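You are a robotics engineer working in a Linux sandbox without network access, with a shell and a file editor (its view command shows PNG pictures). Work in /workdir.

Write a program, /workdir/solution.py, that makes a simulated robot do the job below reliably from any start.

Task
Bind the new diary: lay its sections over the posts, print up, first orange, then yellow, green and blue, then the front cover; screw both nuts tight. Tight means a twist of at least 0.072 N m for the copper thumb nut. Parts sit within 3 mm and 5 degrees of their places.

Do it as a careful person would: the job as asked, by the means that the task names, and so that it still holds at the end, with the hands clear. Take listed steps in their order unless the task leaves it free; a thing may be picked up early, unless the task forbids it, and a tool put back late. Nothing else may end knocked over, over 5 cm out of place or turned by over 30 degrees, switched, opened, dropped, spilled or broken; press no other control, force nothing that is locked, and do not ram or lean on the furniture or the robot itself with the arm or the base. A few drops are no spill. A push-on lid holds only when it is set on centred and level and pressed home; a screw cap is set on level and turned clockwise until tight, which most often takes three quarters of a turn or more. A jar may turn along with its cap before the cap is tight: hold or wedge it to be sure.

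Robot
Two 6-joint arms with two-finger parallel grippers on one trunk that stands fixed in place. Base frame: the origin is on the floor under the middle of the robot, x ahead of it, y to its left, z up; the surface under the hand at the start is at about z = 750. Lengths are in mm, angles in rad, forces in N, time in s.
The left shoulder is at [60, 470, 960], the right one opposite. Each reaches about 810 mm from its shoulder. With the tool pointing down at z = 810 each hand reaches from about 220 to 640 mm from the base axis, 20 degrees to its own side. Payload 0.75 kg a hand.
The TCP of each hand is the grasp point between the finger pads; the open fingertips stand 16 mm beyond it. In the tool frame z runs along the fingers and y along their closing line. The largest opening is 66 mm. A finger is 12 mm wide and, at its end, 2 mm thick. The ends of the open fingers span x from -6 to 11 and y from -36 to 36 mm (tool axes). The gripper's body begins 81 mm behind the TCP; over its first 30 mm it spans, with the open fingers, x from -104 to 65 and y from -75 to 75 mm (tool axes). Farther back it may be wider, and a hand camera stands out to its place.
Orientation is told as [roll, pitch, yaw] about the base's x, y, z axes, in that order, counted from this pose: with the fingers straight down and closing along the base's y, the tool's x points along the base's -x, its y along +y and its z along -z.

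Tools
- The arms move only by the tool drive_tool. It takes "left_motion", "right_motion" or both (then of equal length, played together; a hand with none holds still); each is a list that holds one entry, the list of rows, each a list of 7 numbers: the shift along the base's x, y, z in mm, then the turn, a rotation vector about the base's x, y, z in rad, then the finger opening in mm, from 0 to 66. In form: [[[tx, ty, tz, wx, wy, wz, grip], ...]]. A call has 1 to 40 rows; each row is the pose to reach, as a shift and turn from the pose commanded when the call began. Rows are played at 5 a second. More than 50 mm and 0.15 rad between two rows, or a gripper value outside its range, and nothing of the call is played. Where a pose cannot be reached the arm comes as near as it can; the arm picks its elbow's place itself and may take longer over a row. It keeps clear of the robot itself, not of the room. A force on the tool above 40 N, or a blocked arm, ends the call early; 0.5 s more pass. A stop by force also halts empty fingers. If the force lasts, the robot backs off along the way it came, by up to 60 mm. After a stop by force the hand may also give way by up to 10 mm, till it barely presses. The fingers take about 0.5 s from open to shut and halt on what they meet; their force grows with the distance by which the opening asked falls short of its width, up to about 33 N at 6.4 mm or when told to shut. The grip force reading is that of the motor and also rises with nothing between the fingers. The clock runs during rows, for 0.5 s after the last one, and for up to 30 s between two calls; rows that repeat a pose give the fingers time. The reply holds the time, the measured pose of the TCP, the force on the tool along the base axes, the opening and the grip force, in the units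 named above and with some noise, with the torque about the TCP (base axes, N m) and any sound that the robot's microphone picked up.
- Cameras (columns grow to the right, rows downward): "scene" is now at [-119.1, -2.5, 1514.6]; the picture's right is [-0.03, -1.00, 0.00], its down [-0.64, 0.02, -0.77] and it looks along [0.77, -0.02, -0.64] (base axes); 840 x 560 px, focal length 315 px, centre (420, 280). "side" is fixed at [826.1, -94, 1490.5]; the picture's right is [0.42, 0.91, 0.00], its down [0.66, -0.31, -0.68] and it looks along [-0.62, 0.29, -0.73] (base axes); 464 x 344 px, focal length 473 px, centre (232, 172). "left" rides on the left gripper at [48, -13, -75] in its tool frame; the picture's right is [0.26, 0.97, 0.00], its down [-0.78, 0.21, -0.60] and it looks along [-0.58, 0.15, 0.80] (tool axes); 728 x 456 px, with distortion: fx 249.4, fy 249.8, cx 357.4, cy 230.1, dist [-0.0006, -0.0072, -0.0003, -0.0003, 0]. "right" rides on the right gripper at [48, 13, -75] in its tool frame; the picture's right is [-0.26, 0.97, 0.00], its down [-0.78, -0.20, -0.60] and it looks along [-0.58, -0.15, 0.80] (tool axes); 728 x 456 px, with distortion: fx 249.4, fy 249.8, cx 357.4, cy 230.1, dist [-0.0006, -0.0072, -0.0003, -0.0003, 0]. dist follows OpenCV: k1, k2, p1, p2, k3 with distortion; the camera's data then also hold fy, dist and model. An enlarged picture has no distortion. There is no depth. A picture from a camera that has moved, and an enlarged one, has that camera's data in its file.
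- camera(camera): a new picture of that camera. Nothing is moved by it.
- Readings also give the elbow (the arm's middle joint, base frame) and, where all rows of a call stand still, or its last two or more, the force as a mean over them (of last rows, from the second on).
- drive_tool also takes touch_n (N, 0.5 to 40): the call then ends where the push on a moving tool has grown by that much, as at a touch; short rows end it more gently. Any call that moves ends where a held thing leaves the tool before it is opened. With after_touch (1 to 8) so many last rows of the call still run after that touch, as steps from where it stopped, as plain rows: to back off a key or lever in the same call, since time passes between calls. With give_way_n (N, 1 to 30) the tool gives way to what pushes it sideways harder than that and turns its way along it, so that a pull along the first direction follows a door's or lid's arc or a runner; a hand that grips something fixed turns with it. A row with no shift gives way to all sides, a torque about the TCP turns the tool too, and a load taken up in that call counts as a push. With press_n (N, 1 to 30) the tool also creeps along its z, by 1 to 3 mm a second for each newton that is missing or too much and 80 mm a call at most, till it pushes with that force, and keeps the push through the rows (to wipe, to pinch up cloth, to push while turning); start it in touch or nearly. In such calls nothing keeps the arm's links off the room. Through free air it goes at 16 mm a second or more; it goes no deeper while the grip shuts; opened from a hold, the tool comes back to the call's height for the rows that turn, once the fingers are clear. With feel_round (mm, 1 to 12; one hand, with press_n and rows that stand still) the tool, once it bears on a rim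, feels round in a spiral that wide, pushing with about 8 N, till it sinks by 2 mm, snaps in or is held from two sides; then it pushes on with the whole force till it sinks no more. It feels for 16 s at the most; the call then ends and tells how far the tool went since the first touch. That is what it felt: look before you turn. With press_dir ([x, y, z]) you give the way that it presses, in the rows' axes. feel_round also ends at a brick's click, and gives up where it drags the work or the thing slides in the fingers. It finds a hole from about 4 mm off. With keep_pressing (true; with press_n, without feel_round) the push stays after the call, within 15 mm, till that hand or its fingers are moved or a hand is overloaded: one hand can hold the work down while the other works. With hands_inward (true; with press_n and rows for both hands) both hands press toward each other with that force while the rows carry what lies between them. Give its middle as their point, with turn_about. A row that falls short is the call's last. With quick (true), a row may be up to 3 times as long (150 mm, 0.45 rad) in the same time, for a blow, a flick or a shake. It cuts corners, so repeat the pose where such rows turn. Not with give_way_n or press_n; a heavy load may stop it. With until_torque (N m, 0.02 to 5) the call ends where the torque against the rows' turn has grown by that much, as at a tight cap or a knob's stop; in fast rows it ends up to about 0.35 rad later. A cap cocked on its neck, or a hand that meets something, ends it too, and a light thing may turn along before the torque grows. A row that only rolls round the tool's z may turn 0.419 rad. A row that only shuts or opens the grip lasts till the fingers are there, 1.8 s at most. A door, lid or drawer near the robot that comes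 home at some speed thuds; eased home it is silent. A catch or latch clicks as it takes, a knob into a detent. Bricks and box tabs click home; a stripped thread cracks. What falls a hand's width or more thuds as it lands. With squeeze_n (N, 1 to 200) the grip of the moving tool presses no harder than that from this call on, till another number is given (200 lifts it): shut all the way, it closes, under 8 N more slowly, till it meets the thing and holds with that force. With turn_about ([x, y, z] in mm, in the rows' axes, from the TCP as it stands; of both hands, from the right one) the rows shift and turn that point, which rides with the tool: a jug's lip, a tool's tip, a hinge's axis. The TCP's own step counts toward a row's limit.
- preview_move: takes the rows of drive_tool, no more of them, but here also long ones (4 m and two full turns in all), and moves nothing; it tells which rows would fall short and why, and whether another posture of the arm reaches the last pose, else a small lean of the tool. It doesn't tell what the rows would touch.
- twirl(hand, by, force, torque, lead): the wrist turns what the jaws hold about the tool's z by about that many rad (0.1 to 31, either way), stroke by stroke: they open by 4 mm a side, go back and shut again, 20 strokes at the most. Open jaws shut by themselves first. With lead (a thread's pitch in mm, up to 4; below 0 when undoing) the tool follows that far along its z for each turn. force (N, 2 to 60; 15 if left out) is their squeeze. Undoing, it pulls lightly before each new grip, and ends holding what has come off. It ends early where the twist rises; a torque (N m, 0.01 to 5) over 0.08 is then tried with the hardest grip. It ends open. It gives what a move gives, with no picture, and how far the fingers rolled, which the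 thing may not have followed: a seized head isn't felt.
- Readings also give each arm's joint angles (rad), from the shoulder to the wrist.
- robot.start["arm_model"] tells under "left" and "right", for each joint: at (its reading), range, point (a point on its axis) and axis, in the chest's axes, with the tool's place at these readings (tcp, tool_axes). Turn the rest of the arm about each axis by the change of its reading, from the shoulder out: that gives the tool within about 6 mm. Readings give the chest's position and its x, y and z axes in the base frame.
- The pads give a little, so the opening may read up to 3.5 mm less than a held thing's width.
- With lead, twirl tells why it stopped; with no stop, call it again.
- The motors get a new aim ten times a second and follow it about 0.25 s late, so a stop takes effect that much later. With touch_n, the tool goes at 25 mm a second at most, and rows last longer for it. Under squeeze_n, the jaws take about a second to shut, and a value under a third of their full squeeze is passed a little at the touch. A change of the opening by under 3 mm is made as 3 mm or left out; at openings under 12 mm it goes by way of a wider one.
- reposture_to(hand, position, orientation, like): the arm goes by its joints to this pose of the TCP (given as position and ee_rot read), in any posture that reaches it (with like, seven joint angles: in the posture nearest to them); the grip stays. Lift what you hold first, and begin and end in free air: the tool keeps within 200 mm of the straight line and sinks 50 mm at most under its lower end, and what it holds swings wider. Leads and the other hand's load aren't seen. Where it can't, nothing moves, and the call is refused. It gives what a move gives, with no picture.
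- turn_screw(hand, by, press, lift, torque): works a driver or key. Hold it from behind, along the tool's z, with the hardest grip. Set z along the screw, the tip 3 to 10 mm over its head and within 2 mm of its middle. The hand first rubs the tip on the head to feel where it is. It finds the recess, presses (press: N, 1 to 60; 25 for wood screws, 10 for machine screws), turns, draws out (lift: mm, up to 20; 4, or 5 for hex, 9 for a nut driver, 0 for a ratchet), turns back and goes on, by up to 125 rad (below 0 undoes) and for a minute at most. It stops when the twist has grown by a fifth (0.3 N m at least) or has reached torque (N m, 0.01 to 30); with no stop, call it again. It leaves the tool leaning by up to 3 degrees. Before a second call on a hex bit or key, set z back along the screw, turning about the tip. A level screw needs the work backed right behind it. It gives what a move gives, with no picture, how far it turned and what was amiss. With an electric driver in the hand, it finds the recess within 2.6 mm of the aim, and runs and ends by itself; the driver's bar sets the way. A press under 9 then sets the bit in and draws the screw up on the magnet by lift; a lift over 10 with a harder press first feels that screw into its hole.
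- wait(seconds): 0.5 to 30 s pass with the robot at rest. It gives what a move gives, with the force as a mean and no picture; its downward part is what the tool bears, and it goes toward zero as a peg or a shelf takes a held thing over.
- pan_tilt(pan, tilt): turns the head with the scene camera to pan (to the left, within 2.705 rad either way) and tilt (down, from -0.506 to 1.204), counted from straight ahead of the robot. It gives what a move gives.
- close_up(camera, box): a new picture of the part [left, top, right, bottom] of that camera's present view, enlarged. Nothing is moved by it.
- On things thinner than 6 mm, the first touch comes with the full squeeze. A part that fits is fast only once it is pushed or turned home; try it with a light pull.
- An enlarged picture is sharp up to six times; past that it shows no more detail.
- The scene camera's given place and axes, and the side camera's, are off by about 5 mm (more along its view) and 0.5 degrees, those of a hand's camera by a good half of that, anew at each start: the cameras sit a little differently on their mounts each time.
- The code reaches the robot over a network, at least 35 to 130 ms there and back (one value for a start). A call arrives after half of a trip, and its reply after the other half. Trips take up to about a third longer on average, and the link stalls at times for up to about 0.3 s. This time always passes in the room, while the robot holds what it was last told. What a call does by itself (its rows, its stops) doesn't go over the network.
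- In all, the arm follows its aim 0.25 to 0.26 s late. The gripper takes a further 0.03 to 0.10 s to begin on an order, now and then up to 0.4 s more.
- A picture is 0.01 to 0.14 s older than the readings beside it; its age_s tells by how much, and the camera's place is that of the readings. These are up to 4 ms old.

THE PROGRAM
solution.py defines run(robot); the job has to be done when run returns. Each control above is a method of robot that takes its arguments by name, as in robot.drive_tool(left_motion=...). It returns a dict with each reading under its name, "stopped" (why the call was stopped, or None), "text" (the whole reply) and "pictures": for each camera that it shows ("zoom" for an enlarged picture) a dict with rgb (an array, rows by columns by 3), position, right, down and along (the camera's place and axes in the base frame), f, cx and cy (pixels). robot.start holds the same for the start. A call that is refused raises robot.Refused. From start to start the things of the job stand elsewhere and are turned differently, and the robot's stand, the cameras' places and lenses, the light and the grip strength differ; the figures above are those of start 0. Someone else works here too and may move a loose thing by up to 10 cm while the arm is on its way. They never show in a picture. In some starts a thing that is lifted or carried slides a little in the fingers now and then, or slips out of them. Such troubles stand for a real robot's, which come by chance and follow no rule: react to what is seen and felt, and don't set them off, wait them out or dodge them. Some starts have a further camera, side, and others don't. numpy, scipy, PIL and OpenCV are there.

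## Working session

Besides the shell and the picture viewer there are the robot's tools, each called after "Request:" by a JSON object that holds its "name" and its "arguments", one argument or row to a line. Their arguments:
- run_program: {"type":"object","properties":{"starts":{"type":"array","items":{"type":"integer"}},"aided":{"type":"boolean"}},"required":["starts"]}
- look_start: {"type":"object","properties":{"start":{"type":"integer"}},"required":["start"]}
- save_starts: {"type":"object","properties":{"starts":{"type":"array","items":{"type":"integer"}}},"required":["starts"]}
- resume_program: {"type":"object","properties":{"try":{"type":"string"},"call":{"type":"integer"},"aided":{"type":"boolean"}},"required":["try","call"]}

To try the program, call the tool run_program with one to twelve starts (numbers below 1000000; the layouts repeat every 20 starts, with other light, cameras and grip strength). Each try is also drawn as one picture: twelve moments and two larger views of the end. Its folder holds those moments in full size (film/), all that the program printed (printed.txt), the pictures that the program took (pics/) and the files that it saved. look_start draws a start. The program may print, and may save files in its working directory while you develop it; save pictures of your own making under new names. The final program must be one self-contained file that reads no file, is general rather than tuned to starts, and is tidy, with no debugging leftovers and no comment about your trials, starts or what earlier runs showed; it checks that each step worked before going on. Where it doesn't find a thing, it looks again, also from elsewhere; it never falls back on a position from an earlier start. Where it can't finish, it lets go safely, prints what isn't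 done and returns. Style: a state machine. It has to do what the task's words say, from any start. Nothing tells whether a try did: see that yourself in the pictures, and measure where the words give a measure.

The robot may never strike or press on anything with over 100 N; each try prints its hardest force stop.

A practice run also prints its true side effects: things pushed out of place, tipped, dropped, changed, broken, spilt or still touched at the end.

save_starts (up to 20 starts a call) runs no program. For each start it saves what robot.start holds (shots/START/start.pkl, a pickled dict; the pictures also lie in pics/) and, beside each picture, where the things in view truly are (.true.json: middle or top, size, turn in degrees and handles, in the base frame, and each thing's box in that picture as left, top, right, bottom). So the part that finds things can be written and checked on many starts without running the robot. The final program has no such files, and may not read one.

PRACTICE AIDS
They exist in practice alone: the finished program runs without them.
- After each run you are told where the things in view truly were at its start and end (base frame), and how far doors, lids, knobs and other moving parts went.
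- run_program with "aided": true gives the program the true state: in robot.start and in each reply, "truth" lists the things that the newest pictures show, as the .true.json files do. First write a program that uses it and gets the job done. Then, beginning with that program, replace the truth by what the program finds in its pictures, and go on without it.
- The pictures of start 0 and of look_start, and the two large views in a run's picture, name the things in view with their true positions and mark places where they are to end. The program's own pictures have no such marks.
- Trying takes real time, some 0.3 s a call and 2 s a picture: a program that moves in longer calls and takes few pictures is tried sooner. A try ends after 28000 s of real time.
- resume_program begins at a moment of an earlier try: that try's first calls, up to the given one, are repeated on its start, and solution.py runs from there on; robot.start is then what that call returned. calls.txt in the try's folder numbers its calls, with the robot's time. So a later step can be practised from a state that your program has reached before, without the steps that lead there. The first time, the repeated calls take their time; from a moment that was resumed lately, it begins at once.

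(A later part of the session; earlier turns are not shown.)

View /workdir/runs/061_start1001/film.png

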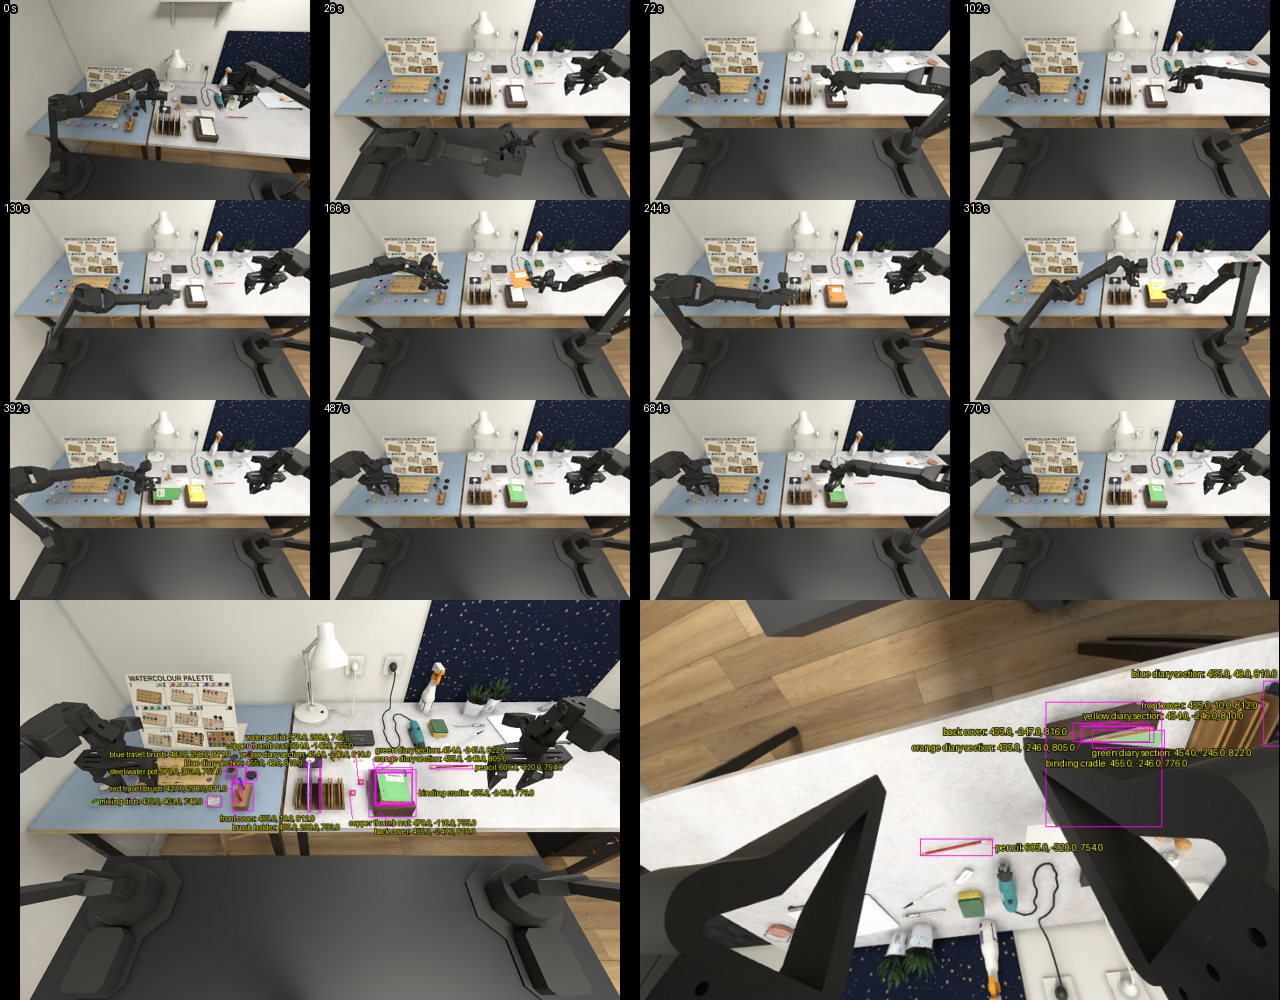

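```bash
cd /workdir && cat src/f_job.py | sed -n 1,420p
```

```text
# ---------------------------------------------------------------- grasps

def direction(degrees):
    return np.array([np.cos(np.radians(degrees)), np.sin(np.radians(degrees)), 0])


# Tool poses in a part's frame: the left hand takes a corner, the right hand the fore edge.
LEFT_GRASP = frame(-Z, direction(140), [63, -41, 0])
RIGHT_GRASP = frame(Z, direction(68), [-20, -44, 0])
HAND_OVER_POSE = Pose(np.c_[Y, -Z, -X], [320, -30, 962])
CRADLE_GRASP, CRADLE_WALL = frame(X, Y - Z, [-74.5, -67, -20]), 28.0

# Rough joint angles that select the arm's posture.
LEFT_AT_SORTER = np.array([1.5, 0.2, 0, 1.8, -0.9, 1.2, 1.8])
LEFT_AT_HAND_OVER = np.array([0.8, 0.2, 0, 1.8, 0.9, 0.7, -1.3])
RIGHT_AT_HAND_OVER = np.array([0.9, 0.2, 0, 1.5, 0.3, 1.2, -0.7])
RIGHT_AT_CRADLE = np.array([0.6, 0.4, 0, 2.0, 2.4, 1.2, -1.4])

NUT_OPENING = 34.0
RELAY_SPOTS = [*((x, y, -CRADLE_HEIGHT) for x in range(-80, 101, 15) for y in range(100, 180, 15)),
               *((x, -160, -CRADLE_HEIGHT) for x in (10, 35, 60))]
ALL_YAWS = range(0, 360, 10)
TILTS = range(-48, 41, 4)    # degrees that the hand can lean with its finger tips on the desk


@cache
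def hand_points(opening):
    return np.vstack([a + share * (b - a) for solid in hand_solids(opening)
                      for a, b in solid.corners[solid.edges[:, 2:]] for share in np.linspace(0, 1, 9)])


def nut_grasp(tilt):
    """Tool pose in a nut's frame, leaning by so many degrees, with the finger tips level with the underside."""
    axes = rot(Y * np.radians(tilt)) @ TOOL_DOWN
    tool = Pose(axes, 7 * Z - (2.5 if tilt else 0.0) * axes[:, 0])
    return tool.advanced(-tool([[-5, 0, 16], [10, 0, 16]])[:, 2].min() / axes[2, 2])


def clearance(points, obstacles):
    """A lower bound on the distance of the points from the obstacles."""
    return min((pose.inv()(points) @ solid.planes[:, :3].T + solid.planes[:, 3]).max(1).min()
               for solids, pose in obstacles for solid in solids)


def roomiest_grasp(arm, place, tilt, obstacles, yaws=ALL_YAWS):
    """The tool pose round a nut at the place that leaves the hand most room, or None."""
    tools = [flat_pose(place, yaw) @ nut_grasp(tilt) for yaw in yaws]
    rated = [(min(clearance(tool(hand_points(NUT_OPENING)), obstacles), 25), tool)
             for tool in tools if not arm.overreach(tool, 3).any()]
    rated.sort(key=lambda entry: (-entry[0], entry[1].R[0] @ [1, 0, -3]))
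    return first(tool for room, tool in rated if room > 3 and unstrained(arm.upright(tool)))


def ways_to_pass(axis):
    """Yaws and lean for taking up a nut with this axis, and the lean for setting it down; the best come first.

    A change of lean gives a tumbled nut a quarter turn towards upright.
    """
    least_first = sorted(TILTS, key=abs)
    if axis[2] > 0.5:
        return [(ALL_YAWS, tilt, tilt) for tilt in least_first]
    if axis[2] < -0.5:
        return [(ALL_YAWS, tilt, TILTS[0] if tilt > 26 else tilt) for tilt in (*TILTS[:-5:-1], *least_first)]
    yaw = np.degrees(np.arctan2(axis[1], axis[0]))
    crosswise = [yaw + quarter + slack for quarter in range(0, 360, 90) for slack in (0, -15, 15)]
    return [([yaw], tilt, TILTS[0]) for tilt in TILTS[-3::-1]] + [(crosswise, tilt, tilt) for tilt in least_first]


def unstrained(q):
    return q is not None and abs(q[6]) < 2.8


def offering(arm, grasp):
    """Joints at which the left arm, with this grasp, holds a part out to the right hand; or None."""
    seed = np.r_[LEFT_AT_HAND_OVER[:6], LEFT_AT_HAND_OVER[6] + np.pi * (grasp.R[2, 1] > 0)]
    postures = (arm.solve(HAND_OVER_POSE.shifted(lift * Z) @ grasp, seed) for lift in (0, 30, 60))
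    return first(q for q in postures if q is not None and arm.lowest(q) > FREE_AIR)


def edge_grasp(rig, part, pose, obstacles):
    """How a toppled part can be taken by an edge: arm, joints to set out from, grasp, tool pose and opening.

    Where the part lies too low for a square grasp, the fingers come at a slant, and it rights itself when lifted.
    """
    at_head = [frame(side * Z, direction(angle), [part.half[0] - 9, y, 0])
               for angle in (155, 140, 170, 125, 185) for y in range(-42, 43, 7) for side in (-1, 1)]
    grasps = [(rig.left, grasp) for grasp in at_head if offering(rig.left, grasp) is not None
              and clearance(grasp(hand_points(26)), [(hand_solids(26), RIGHT_GRASP)]) > 14]
    grasps.append((rig.right, RIGHT_GRASP))
    for slant in np.radians(sorted(range(-56, 57, 8), key=abs)):
        opening = 16 + 22 * np.tan(abs(slant))
        closing = np.unique(np.vstack([hand_points(gap) for gap in np.arange(opening, part.thickness, -8)]), axis=0)
        tools = [pose @ grasp @ Pose(rot(X * slant)) for _, grasp in grasps]
        rooms = np.array([min(clearance(tool(closing), obstacles), 6) for tool in tools])
        for index in np.argsort(-rooms, kind="stable")[:np.sum(rooms > 2)]:
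            (arm, grasp), tool, ready = grasps[index], tools[index], tools[index].advanced(-45)
            q = arm.setting_out(arm.raised(ready, 130), ready, tool, arm.raised(tool, 100), arm.raised(tool, 200))
            if q is not None:
                return arm, q, grasp, tool, opening
    raise Trouble(f"no hand can get at {part.name}")


# ---------------------------------------------------------------- the job

TIGHT = 0.072           # N m
TWIST_DOUBT = 0.04      # N m by which a twist measured at the motor may be off
STROKE = 0.75 * np.pi   # the wrist rolls from -STROKE to STROKE, so each grip lies across the one before
FIRST_TURN = 0.6        # rad, enough for the thread to catch
SEAT = POSTS[0, 2] - 1.2
COVER_PRINT = patch(70, 29, 0.7) + [0, 19, STACK_HEIGHT]
POST_VIEW = 36.0        # from this height over a post the hand sees its tip past a held nut
ROLLING_RANGE = 220.0   # how far beyond the work area a lost nut is looked for
MOST_STEPS, MOST_SETBACKS = 150, 12


class State(Enum):
    SURVEY = auto()
    CALIBRATE = auto()
    CHOOSE = auto()
    FETCH = auto()
    RETRIEVE = auto()
    HAND_OVER = auto()
    THREAD = auto()
    LOWER = auto()
    CHECK_PART = auto()
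    SLIDE_CRADLE = auto()
    FIND_NUT = auto()
    PICK_NUT = auto()
    PASS_NUT = auto()
    SET_NUT = auto()
    RUN_DOWN = auto()
    RETURN_TO_NUT = auto()
    TIGHTEN = auto()
    RECOVER = auto()
    FINISH = auto()


class Binder:
    """The state machine; each state is a method of the same name that returns the next state."""

    def __init__(self, robot):
        self.rig = Rig(robot)
        self.left, self.right = self.rig.arms
        self.cradle = self.sorter = None     # poses on the desk
        self.slots = {}                      # by part: where it stands in the sorter
        self.calibrated = False
        self.held = None                     # pose of the carried thing in the tool's frame
        self.lost_at = None                  # pose at which the present part slipped out of a hand
        self.laid = []                       # poses of the parts on the posts, in the cradle's frame
        self.loose_nuts, self.relay = [], None
        self.post = None                     # number of the post that is being worked on
        self.screwed, self.twists = {}, {}   # by post: height of the nut's underside, twist that it has borne
        self.floors = {}                     # by post: height of the hand when its finger tips touch the cover
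        self.idle_twists = []                # what the wrist's motor gives when it turns freely
        self.slide, self.slid = np.zeros(3), np.zeros(3)
        self.failed = []

    def run(self, state=State.SURVEY):
        for _ in range(MOST_STEPS):
            if state is State.FINISH or len(self.failed) > MOST_SETBACKS or self.failed[-3:] == [State.FIND_NUT] * 3:
                break
            try:
                state = getattr(self, state.name.lower())()
            except (Trouble, ValueError) as trouble:    # a picture that shows nothing leaves the sums without data
                print(f"{state.name}: {trouble}")
                self.failed.append(state)
                state = State.RECOVER
        self.finish()

    # ---- what is known

    @property
    def part(self):
        return PARTS[len(self.laid)]

    @property
    def table(self):
        return self.cradle.p[2] - CRADLE_HEIGHT if self.cradle else TABLE

    @property
    def stack_top(self):
        return sum(part.thickness for part in PARTS[:len(self.laid)])

    def on_post(self, post, height):
        return self.cradle([*POSTS[post, :2], height])

    def arm_bodies(self):
        return self.left.bodies() + self.right.bodies()

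    def stack(self):
        return ([(part.solids, self.cradle @ pose) for part, pose in zip(PARTS, self.laid)]
                + [(NUT, Pose(None, self.on_post(post, height))) for post, height in self.screwed.items()])

    def rest_of_sorter(self):
        return filled_sorter({part: self.slots[part] for part in PARTS[len(self.laid) + 1:]}), self.sorter

    def surroundings(self):
        return [(CRADLE, self.cradle), (SORTER, self.sorter), *self.stack(), *self.arm_bodies()]

    def place_of(self, nut):
        """The point of the desk, or of the cover, under a nut's middle."""
        middle, cover = nut(Z * NUT_HEIGHT / 2), self.cradle.p[2] + STACK_HEIGHT
        on_book = middle[2] > cover and np.all(np.abs(self.cradle.inv()(middle))[:2] < PARTS[-1].half[:2])
        return np.r_[middle[:2], cover if on_book else self.table]

    def put_cradle(self, pose):
        self.cradle = flat_pose([*pose.p[:2], self.table + CRADLE_HEIGHT], np.degrees(rotvec(pose.R)[2]))

    # ---- looking

    def park(self, *arms):
        for arm in arms:
            rest = arm.upright(Pose(TOOL_DOWN, [270, 440 * np.sign(arm.kin.shoulder[1]), 1030]))
            if np.abs(rest - arm.wish).max() > 0.1:
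                arm.rise()
                arm.swing(rest)

    def overlook(self, arm, target, distance, margin, steepest=90):
        """A view of the target from a hand, as steep as the arm can manage; None if it is out of reach."""
        bearing = np.degrees(np.arctan2(*(target - arm.kin.shoulder)[1::-1]))
        q = first(camera_posture(arm, target, bearing, elevation, distance + farther)
                  for elevation in range(steepest, 40, -5) for farther in (0, 40, 80))
        if q is None or not arm.grip:
            return None
        arm.grip = 66
        arm.swing(q)
        return self.rig.look(target, arm, margin)

    def desk_views(self, border=20):
        """The desk as the head sees it, and then, for as long as more is asked for, as the hands see it.

        The hands look at the far side at a slant, which keeps them clear of tall things that stand there.
        """
        self.park(self.right, self.left)
        corners = np.array([DESK.min(0), DESK.max(0), DESK.min(0) * [1, -1, 1]]) + Z * TABLE
        yield self.rig.look(corners, margin=20 + border)
        for arm, other, side in ((self.right, self.left, -1), (self.left, self.right, 1)):
            for x, y, steepest in ((300, 60, 90), (480, 60, 50), (500, 250, 55), (300, 250, 90), (380, 480, 75)):
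                self.park(other)
                view = self.overlook(arm, np.array([x, side * y, self.table]), 330, 150, steepest)
                if view:
                    yield view

    def find_cradle(self):
        for view in self.desk_views():
            around = self.arm_bodies()
            fit = max((Fit([view], CRADLE, guess, on_desk(8, 4),
                           around + [(part.solids, guess @ pose) for part, pose in zip(PARTS, self.laid)])
                       for guess in [self.cradle, *cradle_guesses(view, self.table)] if guess),
                      key=lambda fit: fit.quality)
            if fit.quality > 0.55:
                self.put_cradle(fit.pose)
                return
        raise Trouble("the cradle was not found")

    def watch_posts(self):
        """Bring the left camera to where it sees the spine from the side."""
        spine = self.cradle(POSTS.mean(0))
        self.left.grip = 66
        self.left.swing(first(camera_posture(self.left, spine, -80, elevation, distance)
                              for elevation in (38, 30) for distance in range(220, 600, 20)))

    def sight_cradle(self, views, part_pose):
        """Note where the cradle stands now, and put the views in line with it."""
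        around = self.arm_bodies() + self.stack() + [(self.part.solids, part_pose)]
        self.put_cradle(locate("the cradle", views, CRADLE, self.cradle, on_desk(1, 0.6), around, 0.5))
        for view in views:
            fit = Fit([view], CRADLE, self.cradle, spread(0.7, 0.15), around)
            view.pose = self.cradle @ fit.pose.inv() @ view.pose

    def sight_part(self, guess):
        """The present part's pose, measured against the cradle from the head and from the left hand."""
        rig, part = self.rig, self.part
        points = np.vstack([guess(part.corners), self.cradle(corners_of(CRADLE))])
        views = [rig.look(points, None, 8), rig.look(points, self.left, 8)]
        self.sight_cradle(views, guess)
        around = self.arm_bodies() + self.stack() + [(CRADLE, self.cradle)]
        return locate(part.name, views, part.solids, guess, spread(2, 2), around)

    def sight_holes(self):
        """Measure how the right hand holds the part; returns its holes' places from the tops of the posts."""
        seen = self.sight_part(self.right.pose @ self.held)
        self.held = self.right.pose.inv() @ seen
        return (self.cradle.inv() @ seen)(self.part.holes) - POSTS

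    def sight_nut(self, arm, nut, doubt):
        """How far a nut lies from the pose at which it is expected."""
        view = self.rig.look(nut(5 * Z), arm, 15 + 4 * doubt)
        fit = Fit([view], NUT, nut, spread([doubt, doubt, 0.1], 0), arm.bodies(), spacing=3)
        if fit.quality < 0.22 or fit.support < 8 or np.linalg.norm(fit.pose.p - nut.p) > 9:
            raise Trouble("the nut is not where it was expected")
        return fit.pose.p - nut.p

    def inspect_nut(self, place):
        """The pose of the nut nearest to the place, from a close look by the nearer hand; None if there is none."""
        arm, other = sorted(self.rig.arms, key=lambda arm: np.linalg.norm(place - arm.kin.shoulder))
        self.park(other)
        view = self.overlook(arm, place, 240, 50)
        blobs = nut_sized_blobs(view, self.table, ROLLING_RANGE) if view else ()
        return first(tumbled_nut(view, blob, self.surroundings())
                     for blob in sorted(blobs, key=lambda blob: np.linalg.norm(blob - place)))

    # ---- getting ready

    def survey(self):
        self.park(self.right, self.left)
        self.rig.prepare_cameras()
        self.find_cradle()
        return State.CALIBRATE

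    def calibrate(self):
        """Each hand looks at the cradle from many sides, which shows how far its joints read wrong."""
        rig, cradle = self.rig, self.cradle
        sightings = [Sighting(rig, None, cradle)]
        for arm in rig.arms:
            reach = cradle.p - arm.kin.shoulder
            bearing, side = np.degrees(np.arctan2(reach[1], reach[0])), np.sign(reach[1])
            for turn, elevation, roll in ((0, 75, -100), (-40, 50, -40), (35, 45, 0), (0, 85, 0),
                                          (0, 40, 20), (-35, 65, 70), (30, 60, 110), (0, 75, 150)):
                q = first(camera_posture(arm, cradle.p, bearing + side * turn, elevation - 0.12 * farther,
                                         230 + farther, side * roll) for farther in range(0, 290, 20))
                if q is not None:
                    arm.swing(q)
                    sightings.append(Sighting(rig, arm, cradle))
            self.park(arm)
        sightings = [sighting for sighting in sightings if sighting.quality > 0.65]
        while all(sum(s.arm is arm for s in sightings) >= count for arm, count in zip((None, *rig.arms), (1, 4, 4))):
            self.cradle, misfits = adjust(rig, cradle, sightings)
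            if misfits.max() < 4.5:
                self.calibrated = True
                return State.CHOOSE
            del sightings[misfits.argmax()]
        raise Trouble("the cameras do not agree on the cradle")

    def choose(self):
        """The next piece of work."""
        if len(self.laid) < len(PARTS):
            return State.FETCH
        self.post = first(post for post in (*self.screwed, 1, 0) if post not in self.twists)
        if self.post is None:
            self.slide = -self.slid
            return State.SLIDE_CRADLE if np.linalg.norm(self.slid) > 12 else State.FINISH
        tool = Pose(None, self.cradle(POSTS[self.post])) @ nut_grasp(0)
        if self.right.overreach(tool, 14).any():
            self.slide = -self.right.overreach(tool, 30)
            return State.SLIDE_CRADLE
        return State.RETURN_TO_NUT if self.post in self.screwed else State.FIND_NUT

    # ---- laying the parts

    def find_sorter(self):
        """Returns a close view of the sorter. Its slots are told apart at first, while all of them are filled."""
        parts = PARTS[len(self.laid):]
        known = {part: y for part, y in self.slots.items() if part in parts}
        for view in self.desk_views():
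            guesses = sorter_guesses(view, self.table, parts)
            if known:
                moved = [pose @ Pose(None, Y * (slots[parts[-1]] - known[parts[-1]])) for pose, slots in guesses]
                guesses = [(pose, known) for pose in (self.sorter, *moved)]
            fit, slots = max(((Fit([view], filled_sorter(slots), guess, on_desk(8, 4), self.arm_bodies()), slots)
                              for guess, slots in guesses), key=lambda entry: entry[0].quality)
            if fit.quality > 0.5:
                self.park(self.right, self.left)
                solids = filled_sorter(slots)
                view = self.rig.look(fit.pose(corners_of(solids)))
                self.sorter = locate("the sorter", [view], solids, fit.pose, on_desk(3, 2), self.arm_bodies())
                self.slots = slots
                return view
        raise Trouble("the sorter with the remaining parts was not found")

    def fetch(self):
        """The left hand draws the part out of the sorter."""
        rig, left, part = self.rig, self.left, self.part
        view = self.find_sorter()
        around = [self.rest_of_sorter()]
        standing = locate(part.name, [view], part.solids, self.sorter @ part.in_slot(self.slots[part]),
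                          spread([3, 1, 1], [3, 0.3, 1], Z * part.half[1]), around + self.arm_bodies())
        if self.lost_at and abs(standing.R[2, 2]) > 0.26:
            return State.RETRIEVE
        ready = (standing @ LEFT_GRASP).advanced(-45)
        left.grip = 26
        left.swing(left.solve(ready.shifted(Z * 50), LEFT_AT_SORTER))
        left.move(ready, speed=10)
        view = rig.look(standing([[74, -52, 0], [74, 10, 0], [0, -52, 0]]), left)
        standing = locate(part.name, [view], part.solids, standing, sideways(standing), around + self.arm_bodies(), 0.3)
        self.take_part(left, standing, LEFT_GRASP)
        left.berth = left.wish
        left.rise()
        left.confirm()
        return State.HAND_OVER

    def retrieve(self):
        """Take up a part that has slipped and toppled."""
        rig, part = self.rig, self.part
        middle = np.r_[self.lost_at.p[:2], self.table + 50]
        self.park(self.right, self.left)
        views = [view for view in (rig.look(middle, None, 190), self.overlook(self.left, middle, 330, 190)) if view]
        things = [self.rest_of_sorter(), (CRADLE, self.cradle), *self.stack()]
        pose = fallen_part(views, part, self.lost_at, self.table, things + self.arm_bodies())
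        things += [(TRUNK, Pose()), (DESK_TOP, Pose(None, self.table * Z))]
        arm, q, grasp, tool, opening = edge_grasp(rig, part, pose, things)
        self.park(self.left if arm is self.right else self.right)
        arm.grip = opening
        arm.swing(q)
        arm.move(tool.advanced(-45), speed=10)
        self.close_in(arm, tool)
        with suppress(Trouble):    # it sits right only when it has been lifted
            arm.grasp(part.thickness, part.name)
        self.held, arm.cargo, arm.berth = grasp.inv(), grasp.inv()(part.corners), arm.wish
        arm.rise()
        arm.confirm()
        return State.HAND_OVER if arm is self.left else State.THREAD

    def close_in(self, arm, tool):
        arm.move(tool.advanced(-36), speed=8)
        arm.settle(tool.advanced(-36).p, tolerance=2.5)
        arm.move(tool, speed=8)
        arm.settle(tool.p, tolerance=1.0)
```

```bash
cd /workdir && sed -n 420,640p src/f_job.py
```

```text
        arm.settle(tool.p, tolerance=1.0)

    def take_part(self, arm, pose, grasp):
        self.close_in(arm, pose @ grasp)
        arm.grasp(self.part.thickness, self.part.name)
        self.held = arm.pose.inv() @ pose
        arm.cargo = self.held(self.part.corners)

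    def hand_over(self):
        """The right hand takes the part by its fore edge, so that it can lay it down print up."""
        rig, left, right, part = self.rig, self.left, self.right, self.part
        left.swing(offering(left, self.held.inv()))
        offered = left.pose @ self.held
        view = rig.look(offered(part.corners))
        offered = locate(part.name, [view], part.solids, offered, in_fingers(offered), self.arm_bodies())
        ready = (offered @ RIGHT_GRASP).advanced(-45)
        right.grip = 26
        right.swing(right.solve(ready.shifted(-70 * Y), RIGHT_AT_HAND_OVER))
        right.move(ready)
        view = rig.look(offered([[-74, -52, 0], [30, -52, 0], [-20, 50, 0]]), right)
        offered = locate(part.name, [view], part.solids, offered, sideways(offered), self.arm_bodies(), 0.3)
        self.take_part(right, offered, RIGHT_GRASP)
        right.berth = right.solve(self.tool_for_holes_at(POSTS[0, 2]), RIGHT_AT_CRADLE)
        left.release(26)
        left.move(left.goal.advanced(-50), left.goal.advanced(-50).shifted(120 * Y))
        right.confirm()
        return State.THREAD

    def tool_for_holes_at(self, height, lean=0.1):
        """The holes stand on the posts' lines, with the fore edge raised so that the hand clears stack and desk."""
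        turn = rot(-X * max(lean, (30 - height) / 171))
        holes = Pose(turn, [0, POSTS[0, 1], height]) @ Pose(None, -self.part.holes.mean(0))
        return self.cradle @ holes @ self.held.inv()

    def thread(self):
        """Bring the holes over the tops of the posts; if they bear on them, lift and try a little aside."""
        right, part, top = self.right, self.part, POSTS[0, 2]
        right.swing(right.solve(self.tool_for_holes_at(top + 110), RIGHT_AT_CRADLE))
        self.watch_posts()
        self.sight_cradle([self.rig.look(self.cradle(corners_of(CRADLE)), self.left)], right.pose @ self.held)
        right.move(self.tool_for_holes_at(top + 14), speed=10)
        for aside in (0 * X, 0 * X, X, -X, Y, -Y):
            self.sight_holes()
            right.move(self.tool_for_holes_at(top + 4), speed=3)
            right.settle(self.cradle(POSTS.mean(0) + 4 * Z), self.held(part.holes.mean(0)), 1.0, (1, 1, 0.4))
            self.sight_holes()
            right.move(self.tool_for_holes_at(top + 3), speed=3)
            right.sink(self.cradle(POSTS.mean(0) + aside - 5 * Z), self.held(part.holes.mean(0)), 0.5)
            if self.sight_holes()[:, 2].max() < -1.8:
                return State.LOWER
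            right.relax()
            right.move(right.goal.shifted(10 * Z), speed=3)
        raise Trouble(f"{part.name} does not go over the posts")

    def lower(self):
        """Slide the part down the posts; the light cover would not drop the last bit, so it is taken right down."""
        right = self.right
        right.relax()
        right.move(self.tool_for_holes_at(self.stack_top + 3, 0.14), speed=1.5)
        if self.part is PARTS[-1]:
            right.sink(self.cradle([0, POSTS[0, 1], self.stack_top - 2]), self.held(self.part.holes.mean(0)))
            right.relax()
        right.release(self.part.thickness + 6)
        right.move(right.goal.shifted(self.cradle.R @ [-5, -42, 5]), speed=5)
        right.rise()
        return State.CHECK_PART

    def check_part(self):
        part = self.part
        place = Pose(None, [0, POSTS[0, 1] - part.holes[0, 1], self.stack_top + part.half[2]])
        seen = self.sight_part(self.cradle @ place)
        seen = self.cradle.inv() @ seen
        error = place.step_to(seen)
        if np.linalg.norm(error[:2]) > 3 or abs(error[2]) > 3 or np.linalg.norm(error[3:]) > np.radians(5):
            raise Trouble(f"{part.name} does not lie in its place")
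        self.laid.append(seen)
        self.lost_at = None
        return State.CHOOSE

    # ---- the nuts

    def slide_cradle(self):
        """Draw the cradle nearer when a post is beyond the arm's length, and push it back afterwards."""
        right = self.right
        self.find_cradle()
        before, tool = self.cradle.p, self.cradle @ CRADLE_GRASP
        right.grip = 50
        right.swing(right.upright(tool.advanced(-40).shifted(130 * Z)))
        right.move(tool.advanced(-40), speed=10)
        right.settle(tool.advanced(-40).p, tolerance=2.0)
        right.move(tool, speed=6)
        right.grasp(CRADLE_WALL, "the cradle")
        right.move(right.goal.shifted(self.slide), speed=3)
        right.release(50)
        right.move(right.goal.advanced(-40), speed=6)
        self.find_cradle()
        self.slid += self.cradle.p - before
        if np.linalg.norm(self.cradle.p - before - self.slide) > 12:
            raise Trouble("the cradle did not slide as planned")
        return State.CHOOSE

    def obstacles(self):
        """What a hand has to keep clear of when it takes the first of the loose nuts."""
        book = [box((-89, 89), (-65, 67), (-CRADLE_HEIGHT, 0), "brown")]
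        if self.loose_nuts[0].p[2] < self.cradle.p[2]:
            book.append(box((-77, 77), (-56, 56), (0, STACK_HEIGHT), "navy"))
        nuts = [*self.loose_nuts[1:], *(Pose(None, place) for place in self.cradle(POSTS - 6 * Z))]
        return [(book, self.cradle), ([Solid(corners_of(SORTER), "wood")], self.sorter), (TRUNK, Pose()),
                *((NUT, nut) for nut in nuts)]

    def nut_on_cover(self):
        """The pose of a nut that has dropped onto the cover, or None; only its ribs tell it from the copper print."""
        for x in (-36, 36):
            middle = np.array([x, 0, STACK_HEIGHT])
            view = self.overlook(self.right, self.cradle(middle), 240, 60)
            points = middle + patch(38, 52, 1.0) + NUT_TOP * Z
            points = points[np.linalg.norm(points[:, None] - POSTS, axis=2).min(1) > 13]
            top = ribbed_top(view, self.cradle(points)) if view else None
            if top is not None:
                return resting_nut(top - NUT_TOP * Z)
        return None

    def find_nut(self):
        """Nuts stand upright on the desk, but after a setback one may have tumbled, and then it needs a close look."""
        border = ROLLING_RANGE if State.FIND_NUT in self.failed else 20
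        for view in self.desk_views(border):
            fits = [Fit([view], NUT, resting_nut(place), spread([2, 2, 0.2], 0), self.surroundings(), spacing=2.5)
                    for place in nut_sized_blobs(view, self.table, border)]
            fits.sort(key=lambda fit: (-min(fit.quality, 0.7), np.linalg.norm(fit.pose.p - self.right.kin.shoulder)))
            self.loose_nuts = [fit.pose for fit in fits if fit.quality > (0.2 if self.failed else 0.45)]
            while self.loose_nuts:
                if self.failed:
                    self.loose_nuts[0] = self.inspect_nut(self.loose_nuts[0].p)
                if self.loose_nuts[0]:
                    return State.PICK_NUT
                del self.loose_nuts[0]
        self.park(self.left)
        self.loose_nuts = [self.nut_on_cover()]
        if not self.loose_nuts[0]:
            raise Trouble("no loose nut was found")
        return State.PICK_NUT

    def plan_pick(self):
        """The arm, its grasp, and where it sets the nut down again unless the right hand can take it upright."""
        nut, obstacles = self.loose_nuts[0], self.obstacles()
        place, axis = self.place_of(nut), nut.R[:, 2]
        tool = axis[2] > 0.5 and roomiest_grasp(self.right, place, 0, obstacles)
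        if tool:
            return self.right, tool, None
        brink = (self.cradle(corners_of(CRADLE)) - self.slid)[:, 0].min()    # the desk surely reaches this far
        spots = [spot for spot in self.cradle(RELAY_SPOTS)
                 if spot[0] > brink and clearance([spot + 5 * Z], obstacles) > 32
                 and not self.right.overreach(Pose(TOOL_DOWN, spot), 12).any()
                 and roomiest_grasp(self.right, spot, 0, obstacles)]

        @cache
        def relay(arm, tilt):
            return first(roomiest_grasp(arm, spot, tilt, obstacles)
                         for spot in sorted(spots, key=lambda spot: np.linalg.norm(spot - arm.kin.shoulder)))

        for yaws, tilt, last_tilt in ways_to_pass(axis):
            for arm in (self.right, self.left):
                tool = roomiest_grasp(arm, place, tilt, obstacles, yaws)
                if tool and relay(arm, last_tilt):
                    return arm, tool, relay(arm, last_tilt)
        raise Trouble("no hand can get at the nut")

    def descend(self, arm, tool, height, seed=None):
        """Come down from free air to the given height above a tool pose."""
        above = arm.raised(tool, FREE_AIR + 25 - tool.p[2])
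        arm.swing(arm.upright(above) if seed is None else arm.solve(above, seed))
        arm.move(arm.raised(tool, (above.p[2] - tool.p[2] + height) / 2), arm.raised(tool, height), speed=10)

    def touch_down(self, arm, tool):
        """Feel for the desk with the finger tips, and ease off so that they can slide on it."""
        if abs(arm.sink(tool.p - 8 * Z, tolerance=0.9) - tool.p[2]) > 6:
            raise Trouble(f"the {arm.side} hand does not come down on the desk")
        arm.relax()

    def sight_held_nut(self):
        """The nut's pose in the right hand; a nut that has slid far is to be set back and taken anew."""
        right, nut = self.right, self.right.pose @ self.held
        right.confirm()
        view = self.rig.look(nut(2 * Z), right, 25)
        fit = Fit([view], NUT, nut, spread([1, 0.5, 3], 0.2, axes=right.pose.R), right.bodies(), 2)
        held = right.pose.inv() @ fit.pose
        if held.p[2] > nut_grasp(0).p[2] + 4.5:
            self.held, self.relay = held, right.true_pose(right.berth)
            raise Trouble("the nut has slid in the fingers")
        return held

    def pick_nut(self):
        arm, tool, self.relay = self.plan_pick()
        self.park(self.left if arm is self.right else self.right)
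        arm.grip = NUT_OPENING
        self.descend(arm, tool, 26)
        shift = self.sight_nut(arm, self.loose_nuts[0], 4)
        nut, tool = self.loose_nuts[0].shifted(shift), tool.shifted(shift)
        arm.move(tool.shifted(19 * Z), tool.shifted(6 * Z), speed=5)
        self.touch_down(arm, tool)
        self.held = arm.pose.inv() @ nut
        self.held = self.held.shifted(-Y * self.held(Z * NUT_HEIGHT / 2))
        arm.grasp(NUT_HEIGHT if abs(self.held.R[1, 2]) > 0.7 else NUT_WIDTH, "the nut")
        arm.berth = arm.wish
        arm.rise()
        arm.confirm()
        if self.relay:
            return State.PASS_NUT
        self.sight_held_nut()
        return State.SET_NUT

    def pass_nut(self):
        """Set the nut down beside the cradle, where the right hand can take it from straight above."""
        arm = self.left if self.left.laden else self.right
        axis = (self.relay @ self.held).R[:, 2]
        lowest = (self.relay @ self.held)(corners_of(NUT))[:, 2].min()
        tool = self.relay.shifted(Z * max(self.table - lowest, 0))
        self.descend(arm, tool, 7)
        self.touch_down(arm, tool)
        place, sure = self.place_of(arm.pose @ self.held), arm.holds and axis[2] > 0.99 and not self.failed
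        arm.settle(arm.pose.p + 1.2 * Z, tolerance=0.8, weights=(0.3, 0.3, 1))
```

```bash
cd /workdir && ls runs/061_start1001 runs/061_start1001/pics | head -150 | tr '\n' ' '; echo; cut -c1-170 runs/061_start1001/calls.txt | sed -n 175,290p; cat tools/show.py | head -40
```

```text
runs/061_start1001: calls.txt film film.png pics printed.txt solution.py  runs/061_start1001/pics: 000_left.json 000_left.png 000_right.json 000_right.png 000_scene.json 000_scene.png 000_side.json 000_side.png 007_scene.json 007_scene.png 008_left.json 008_left.png 009_right.json 009_right.png 010_zoom.json 010_zoom.png 011_zoom.json 011_zoom.png 014_zoom.json 014_zoom.png 017_zoom.json 017_zoom.png 020_zoom.json 020_zoom.png 022_zoom.json 022_zoom.png 025_zoom.json 025_zoom.png 027_zoom.json 027_zoom.png 030_zoom.json 030_zoom.png 035_zoom.json 035_zoom.png 038_zoom.json 038_zoom.png 041_zoom.json 041_zoom.png 043_zoom.json 043_zoom.png 046_zoom.json 046_zoom.png 049_zoom.json 049_zoom.png 051_zoom.json 051_zoom.png 054_zoom.json 054_zoom.png 057_zoom.json 057_zoom.png 058_zoom.json 058_zoom.png 063_zoom.json 063_zoom.png 072_zoom.json 072_zoom.png 075_zoom.json 075_zoom.png 090_zoom.json 090_zoom.png 092_zoom.json 092_zoom.png 093_zoom.json 093_zoom.png 099_zoom.json 099_zoom.png 100_zoom.json 100_zoom.png 118_zoom.json 118_zoom.png 119_zoom.json 119_zoom.png 127_zoom.json 127_zoom.png 128_zoom.json 128_zoom.png 132_zoom.json 132_zoom.png 133_zoom.json 133_zoom.png 137_zoom.json 137_zoom.png 146_zoom.json 146_zoom.png 149_zoom.json 149_zoom.png 158_zoom.json 158_zoom.png 160_zoom.json 160_zoom.png 161_zoom.json 161_zoom.png 167_zoom.json 167_zoom.png 168_zoom.json 168_zoom.png 181_zoom.json 181_zoom.png 182_zoom.json 182_zoom.png 190_zoom.json 190_zoom.png 191_zoom.json 191_zoom.png 194_zoom.json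 194_zoom.png 195_zoom.json 195_zoom.png 199_zoom.json 199_zoom.png 219_zoom.json 219_zoom.png 222_zoom.json 222_zoom.png 239_zoom.json 239_zoom.png 241_zoom.json 241_zoom.png 242_zoom.json 242_zoom.png 246_zoom.json 246_zoom.png 247_zoom.json 247_zoom.png 256_zoom.json 256_zoom.png 257_zoom.json 257_zoom.png 265_zoom.json 265_zoom.png 266_zoom.json 266_zoom.png 274_zoom.json 274_zoom.png 276_zoom.json 276_zoom.png 277_zoom.json 277_zoom.png 282_zoom.json 282_zoom.png 283_zoom.json 
175 373.7 s drive_tool
176 375.1 s drive_tool
177 376.4 s drive_tool
178 377.8 s drive_tool
179 379.2 s drive_tool
180 380.5 s drive_tool
181 382.9 s drive_tool
182 385.1 s drive_tool
183 391.6 s drive_tool
184 391.7 s close_up
185 397.2 s drive_tool
186 398.7 s drive_tool
187 398.8 s close_up
188 400.0 s drive_tool
189 401.6 s drive_tool
190 402.9 s drive_tool
191 404.3 s drive_tool
192 405.6 s drive_tool
193 407.0 s drive_tool
194 408.4 s drive_tool
195 409.7 s drive_tool
196 411.3 s drive_tool
197 412.6 s drive_tool
198 414.0 s drive_tool
199 415.4 s drive_tool
200 418.5 s drive_tool
201 424.9 s drive_tool
202 429.3 s drive_tool
203 429.4 s close_up
204 432.9 s drive_tool
205 432.9 s close_up
206 433.0 s close_up
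207 437.0 s drive_tool
208 438.4 s drive_tool
209 438.4 s close_up
210 438.5 s close_up
211 442.3 s drive_tool
212 443.7 s drive_tool
213 445.1 s drive_tool
214 446.4 s drive_tool
215 447.8 s drive_tool
216 449.1 s drive_tool
217 450.6 s drive_tool
218 452.0 s drive_tool
219 452.1 s close_up
220 452.2 s close_up
221 455.9 s drive_tool
222 457.6 s drive_tool
223 459.2 s drive_tool
224 461.6 s drive_tool
225 464.0 s drive_tool
226 465.7 s drive_tool
227 465.8 s close_up
228 465.9 s close_up
229 469.4 s drive_tool
230 471.8 s drive_tool
231 477.4 s drive_tool
232 478.5 s drive_tool
233 480.9 s drive_tool
234 487.1 s drive_tool
235 487.2 s close_up
236 495.6 s drive_tool
237 495.6 s close_up
238 495.7 s close_up
239 499.2 s drive_tool
240 500.4 s drive_tool
241 502.5 s drive_tool
242 508.7 s drive_tool
243 508.8 s close_up
244 510.6 s close_up
245 518.9 s drive_tool
246 519.0 s close_up
247 526.4 s drive_tool
248 526.4 s close_up
249 533.4 s drive_tool
250 533.4 s close_up
251 540.7 s drive_tool
252 540.7 s close_up
253 544.1 s drive_tool
254 545.2 s drive_tool
255 545.3 s close_up
256 547.1 s close_up
257 550.8 s close_up
258 554.3 s drive_tool
259 555.5 s drive_tool
260 555.5 s close_up
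261 557.3 s close_up
262 560.8 s close_up
263 564.4 s drive_tool
264 565.5 s drive_tool
265 565.6 s close_up
266 567.3 s close_up
267 570.8 s close_up
268 574.1 s drive_tool
269 575.3 s drive_tool
270 575.3 s close_up
271 577.1 s close_up
272 580.5 s close_up
273 583.9 s drive_tool
274 585.0 s drive_tool
275 585.1 s close_up
276 586.7 s close_up
277 595.0 s drive_tool
278 595.0 s close_up
279 602.1 s drive_tool
280 602.1 s close_up
281 608.9 s drive_tool
282 609.0 s close_up
283 616.3 s drive_tool
284 616.4 s close_up
285 619.9 s drive_tool
286 621.1 s drive_tool
287 621.1 s close_up
288 622.8 s close_up
289 626.3 s close_up
290 629.7 s drive_tool
"""show.py RUN fit-indices... : overlay logged fits (env REFIT=1 refits; W,H,COLS set the sheet)"""
import sys,os; sys.path.insert(0,'/workdir/tools')
from common import *
for f in ['a_kin','b_arm','c_cam','d_shapes','e_rig']: exec(open(f'/workdir/src/{f}.py').read())
def rundir(r): return r if os.path.isdir(r) else sorted(glob.glob(f'/workdir/runs/*{r}'))[-1]
import functools
@functools.lru_cache(4)
def getlog(run): return pickle.load(open(run+'/log.pkl','rb'))
def picfile(run,n):
    ns=[v[0] for v in getlog(run)['views']]; fs=sorted(glob.glob(run+'/pics/*_zoom.png'),key=lambda f:int(os.path.basename(f).split('_')[0]))
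    return fs[len(fs)-len(ns)+ns.index(n)]
def getview(run,n,pose=None,cast=None):
    if pose is None: pose,cast=[(v[2],v[3]) for v in getlog(run)['views'] if v[0]==n][0]
    pic=loadpic(picfile(run,n)); e=[v for v in getlog(run)['views'] if v[0]==n][0]
    v=View(pic,cast,e[5]/pic['f'] if len(e)>5 else 1.0); v.pose=Pose(*pose); return v
def getfit(run,F):
    S=lambda ss:[Solid(*s) for s in ss]
    return [getview(run,*v) for v in F['views']],S(F['solids']),Pose(*F['guess']),F['prior'],[(S(s),Pose(*p)) for s,p in F['others']]
if __name__=='__main__':
    run=rundir(sys.argv[1]); log=pickle.load(open(run+'/log.pkl','rb')); ims=[];lab=[]
    for i in sys.argv[2:]:
        if i[0]=='p': ims.append(loadpic(picfile(run,int(i[1:])))['rgb']); lab.append(i); continue
        F=log['fits'][int(i)]; vs,S,g,pr,oth=getfit(run,F); pose=Pose(*F['pose'])
        if os.environ.get('REFIT'):
            f=Fit(vs,S,g,pr,oth,*F['a'],**F['k']); pose=f.pose; print(i,f.quality,f.support,g.step_to(pose))
        for v in vs: ims.append(draw(v,S,pose,oth,Outline=Outline,crop=not os.environ.get('FULL'))); lab.append(f"{i} {F['who']} {F['q']:.2f}")
    e=os.environ.get; sheet(ims,int(e('COLS',min(3,len(ims)))),int(e('W',500)),int(e('H',380)),labels=lab)
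```

```bash
cd /workdir && python3 - <<'E'
import cv2,numpy as np
ns=[241,242,246,247,256,257,265,266,276,277]
ims=[]
for n in [247,257,266,277,246,256,265,276]:
    im=cv2.imread(f'runs/061_start1001/pics/{n:03d}_zoom.png'); im=cv2.resize(im,(480,340),interpolation=cv2.INTER_AREA); cv2.putText(im,str(n),(5,20),0,0.7,(255,0,255),2); ims.append(im)
cv2.imwrite('tmp/v1001.png',np.vstack([np.hstack(ims[:4]),np.hstack(ims[4:])]))
E
sed -n 640,860p src/f_job.py
```

```text
        arm.settle(arm.pose.p + 1.2 * Z, tolerance=0.8, weights=(0.3, 0.3, 1))
        arm.release(NUT_OPENING)
        arm.rise()
        self.loose_nuts[0] = resting_nut(place) if sure else self.inspect_nut(place)
        return State.PICK_NUT if self.loose_nuts[0] else State.FIND_NUT

    def stroke_start(self, height):
        """Joints that hold a nut on the present post with the wrist wound back."""
        q = self.right.upright(Pose(None, self.on_post(self.post, height)) @ nut_grasp(0))
        if q is None:
            raise Trouble("the right arm does not reach the post")
        return np.r_[q[:6], -STROKE]

    def sight_post(self):
        """Measure where the present post's tip is; returns whether it is in view."""
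        tip = Pose(None, self.cradle(POSTS[self.post]))
        views, hand = [self.rig.look(tip.p, self.right, 25)], self.right.bodies()
        fits = (Fit(views, POST_TIP, tip, spread([doubt, doubt, 0.1], 0), hand, 2) for doubt in (2, 5))
        fit = max(fits, key=lambda fit: fit.quality - 0.02 * np.linalg.norm(fit.pose.p - tip.p))
        if fit.quality < 0.3 + 0.02 * np.linalg.norm(fit.pose.p - tip.p):
            return False
        self.put_cradle(self.cradle.shifted(fit.pose.p - tip.p))
        return True

    def set_nut(self):
        """Press the nut lightly onto its post and give it a first turn; if it does not catch, try a little aside."""
        right, q = self.right, self.stroke_start(POSTS[0, 2])
        self.descend(right, right.true_pose(q), POST_VIEW, q)
        lookout = right.goal
        for aside in (0 * X, 0 * X, -1.3 * X, 1.3 * X, -1.3 * Y, 1.3 * Y):
            self.held = self.sight_held_nut()
            if not self.sight_post():
                raise Trouble("the post is not where it was expected")
            underside, target = self.held.p, self.cradle(POSTS[self.post]) + lookout.R @ aside
            right.move(right.goal.shifted(target + 7 * Z - right.goal(underside)), speed=4)
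            right.settle(target + 6 * Z, underside, 1.5)
            self.screwed[self.post] = SEAT
            with suppress(Trouble):
                right.sink(target - 6 * Z, underside, 0.5)
                right.roll(FIRST_TURN - STROKE, 0.12)
                if self.nut_has_caught():
                    return State.RUN_DOWN
            right.roll(-FIRST_TURN / 2 - STROKE, 0.12)
            right.move(right.goal.shifted(8 * Z), lookout, speed=4)
            if right.laden:
                del self.screwed[self.post]
        raise Trouble("the nut does not go onto the post")

    def nut_has_caught(self):
        """Ease the nut off the post and draw it a little towards the fore edge; the book follows if it has caught."""
        rig, right, underside, way = self.rig, self.right, self.held.p, self.cradle.R[:, 1]
        right.confirm()
        right.relax()
        start = right.pose(underside)
        before = rig.look(start, right, 50)
        with suppress(Trouble):
            right.settle(start + 1.2 * Z, underside, 0.7, (0.3, 0.3, 1))
            right.settle(start + 1.2 * Z - 4 * way, underside, 1.2)
        right.confirm()
        after = rig.look(right.pose(underside), right, 50)
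        if drift(before, after, self.cradle(COVER_PRINT), way, [*right.bodies(), (NUT, right.pose @ self.held)]) > 1.6:
            return False
        self.put_cradle(self.cradle.shifted(right.pose(underside) - self.cradle(POSTS[self.post])))
        right.sink(right.pose(underside) - 5 * Z, underside, 1.0)
        return True

    def grip_point(self):
        """Where the hand takes the screwed nut, with the finger tips clear of the cover."""
        return self.on_post(self.post, self.floors.get(self.post, STACK_HEIGHT + 16) + 4)

    def sight_screwed_nut(self):
        nut = Pose(None, self.on_post(self.post, self.screwed[self.post]))
        self.put_cradle(self.cradle.shifted(self.sight_nut(self.right, nut, 2.5)))

    def grip_screwed_nut(self):
        self.sight_screwed_nut()
        right, target = self.right, self.grip_point()
        if right.pose.p[2] > target[2] + 8:
            right.move(Pose(right.goal.R, target + 16 * Z), Pose(right.goal.R, target + 3 * Z), speed=5)
        right.settle(target, tolerance=0.9, weights=(1, 1, 0.7))
        right.grasp(NUT_WIDTH, "the nut")
        right.relax(7.0)    # the least pull would lift the book out of the cradle

    def wind_back(self):
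        """Let go of the screwed nut and turn the open hand back for the next stroke."""
        right = self.right
        right.release(NUT_OPENING)
        if self.post not in self.floors:
            floor = right.sink(self.grip_point() - 9 * Z, tolerance=1.5) - self.cradle.p[2]
            self.floors[self.post] = np.clip(floor, STACK_HEIGHT + 14, STACK_HEIGHT + 19)
            right.relax()
        right.settle(self.grip_point(), tolerance=1.5, weights=(0.5, 0.5, 1))
        right.relax()
        right.roll(-STROKE, 0.4)

    def return_to_nut(self):
        """Go on with a nut that was left on its post, unless the post turns out to be bare."""
        q = self.stroke_start(STACK_HEIGHT)
        self.right.grip = NUT_OPENING
        self.descend(self.right, self.right.true_pose(q), 28, q)
        with suppress(Trouble):
            self.sight_screwed_nut()
            return State.TIGHTEN
        if not self.sight_post():
            raise Trouble("neither the nut nor its post is in view")
        del self.screwed[self.post]
        return State.FIND_NUT

    def count_turn(self, angle):
        self.screwed[self.post] = max(self.screwed[self.post] - PITCH * angle / (2 * np.pi), STACK_HEIGHT)

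    def run_down(self):
        """Turn the nut stroke by stroke until it resists; that may slacken the other nut, which is tried again."""
        right, post, snags = self.right, self.post, 0
        self.twists, right.berth = {}, None
        for _ in range(18):
            before = right.joints[6]
            ran_free = right.roll(STROKE, 0.14, until_torque=TIGHT * (1 + snags / 3))
            self.count_turn(right.joints[6] - before)
            if ran_free:
                self.idle_twists.append(right.read("torque")[2])
            snagged = not ran_free and self.screwed[post] > STACK_HEIGHT + PITCH / 4 and snags < 3
            if snagged:
                snags += 1
                self.floors.pop(post, None)
            self.wind_back()
            if not ran_free and not snagged:
                return State.TIGHTEN
            self.grip_screwed_nut()
        raise Trouble("the nut does not run down its post")

    def tighten(self):
        """Turn the nut on in small steps until its twist, less that of the idle wrist, is surely enough."""
        right = self.right
        self.idle_twists.append(right.twist_after(0.25))
        idle = max(self.idle_twists[-1], np.median(self.idle_twists))
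        self.grip_screwed_nut()
        for turn in (0.16, *[0.08] * 6):
            twist = right.twist_after(turn) - idle
            self.count_turn(turn)
            if twist > TIGHT + TWIST_DOUBT:
                self.twists[self.post] = twist
                right.release(NUT_OPENING)
                right.rise()
                return State.CHOOSE
        self.wind_back()
        self.grip_screwed_nut()
        return State.RUN_DOWN

    # ---- setbacks and the end

    def withdraw(self, arm):
        """Open the hand a little, draw it off whatever it is near and lift it."""
        arm.release(arm.grip or min(66.0, max(arm.gap + 10, 14.0)))
        if arm.goal.R[2, 2] > -0.9:
            with suppress(Trouble):
                arm.move(arm.goal.advanced(-40), speed=5)
        arm.rise()

    def recover(self):
        """Get the hands into free air and go on from what they hold."""
        left, right = self.left, self.right
        laying, lost_before = len(self.laid) < len(PARTS), self.lost_at is not None
        carrier = first(arm for arm in self.rig.arms if arm.berth is not None and arm.laden)
        for arm in (right, left):
            if arm is not carrier:
                self.lost_at = arm.pose @ self.held if len(arm.cargo) else self.lost_at
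                self.withdraw(arm)
                self.park(arm)
        if not self.calibrated:
            return State.SURVEY
        if carrier is left:
            left.rise()
            return State.HAND_OVER if laying else State.PASS_NUT
        if carrier is right and not laying:
            if not self.relay and (not right.holds or self.failed.count(State.SET_NUT) % 2 == 0):
                self.relay = right.true_pose(right.berth)
            if self.relay:
                right.rise()
                return State.PASS_NUT
        self.find_cradle()
        if carrier is right:
            return State.THREAD if laying else State.SET_NUT
        looked_twice = self.failed[-2:] == [State.CHECK_PART] * 2
        if self.failed[-1] in (State.THREAD, State.LOWER, State.CHECK_PART) and not looked_twice:
            self.watch_posts()
            return State.CHECK_PART
        return State.RETRIEVE if lost_before and self.failed[-1] is State.FETCH else State.CHOOSE

    def finish(self):
        """Set down whatever is still held, clear the hands and say how the job stands."""
        for arm in (self.right, self.left):
            if arm.berth is not None:
                with suppress(Trouble):
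                    arm.rise()
                    arm.swing(arm.solve(arm.raised(arm.true_pose(arm.berth), 130), arm.berth))
                    arm.move(arm.true_pose(arm.berth).shifted(2 * Z), speed=5)
            with suppress(Trouble):
                if arm.lowest(arm.wish) < FREE_AIR - 10 or not arm.grip:
                    self.withdraw(arm)
                self.park(arm)
        if np.linalg.norm(self.slid) > 25:
            self.slide = -self.slid
            with suppress(Trouble):
                self.slide_cradle()
        undone = [f"{part.name} is not on the posts" for part in PARTS[len(self.laid):]]
        undone += [f"the {name} nut is not {'tight' if post in self.screwed else 'on its post'}"
                   for post, name in enumerate(("near", "far")) if post not in self.twists]
        if undone:
            print("Not done: " + "; ".join(undone) + ".")
        else:
            print("The diary is bound; the nuts bear {:.2f} and {:.2f} N m.".format(*self.twists.values()))


def run(robot):
    Binder(robot).run()
```

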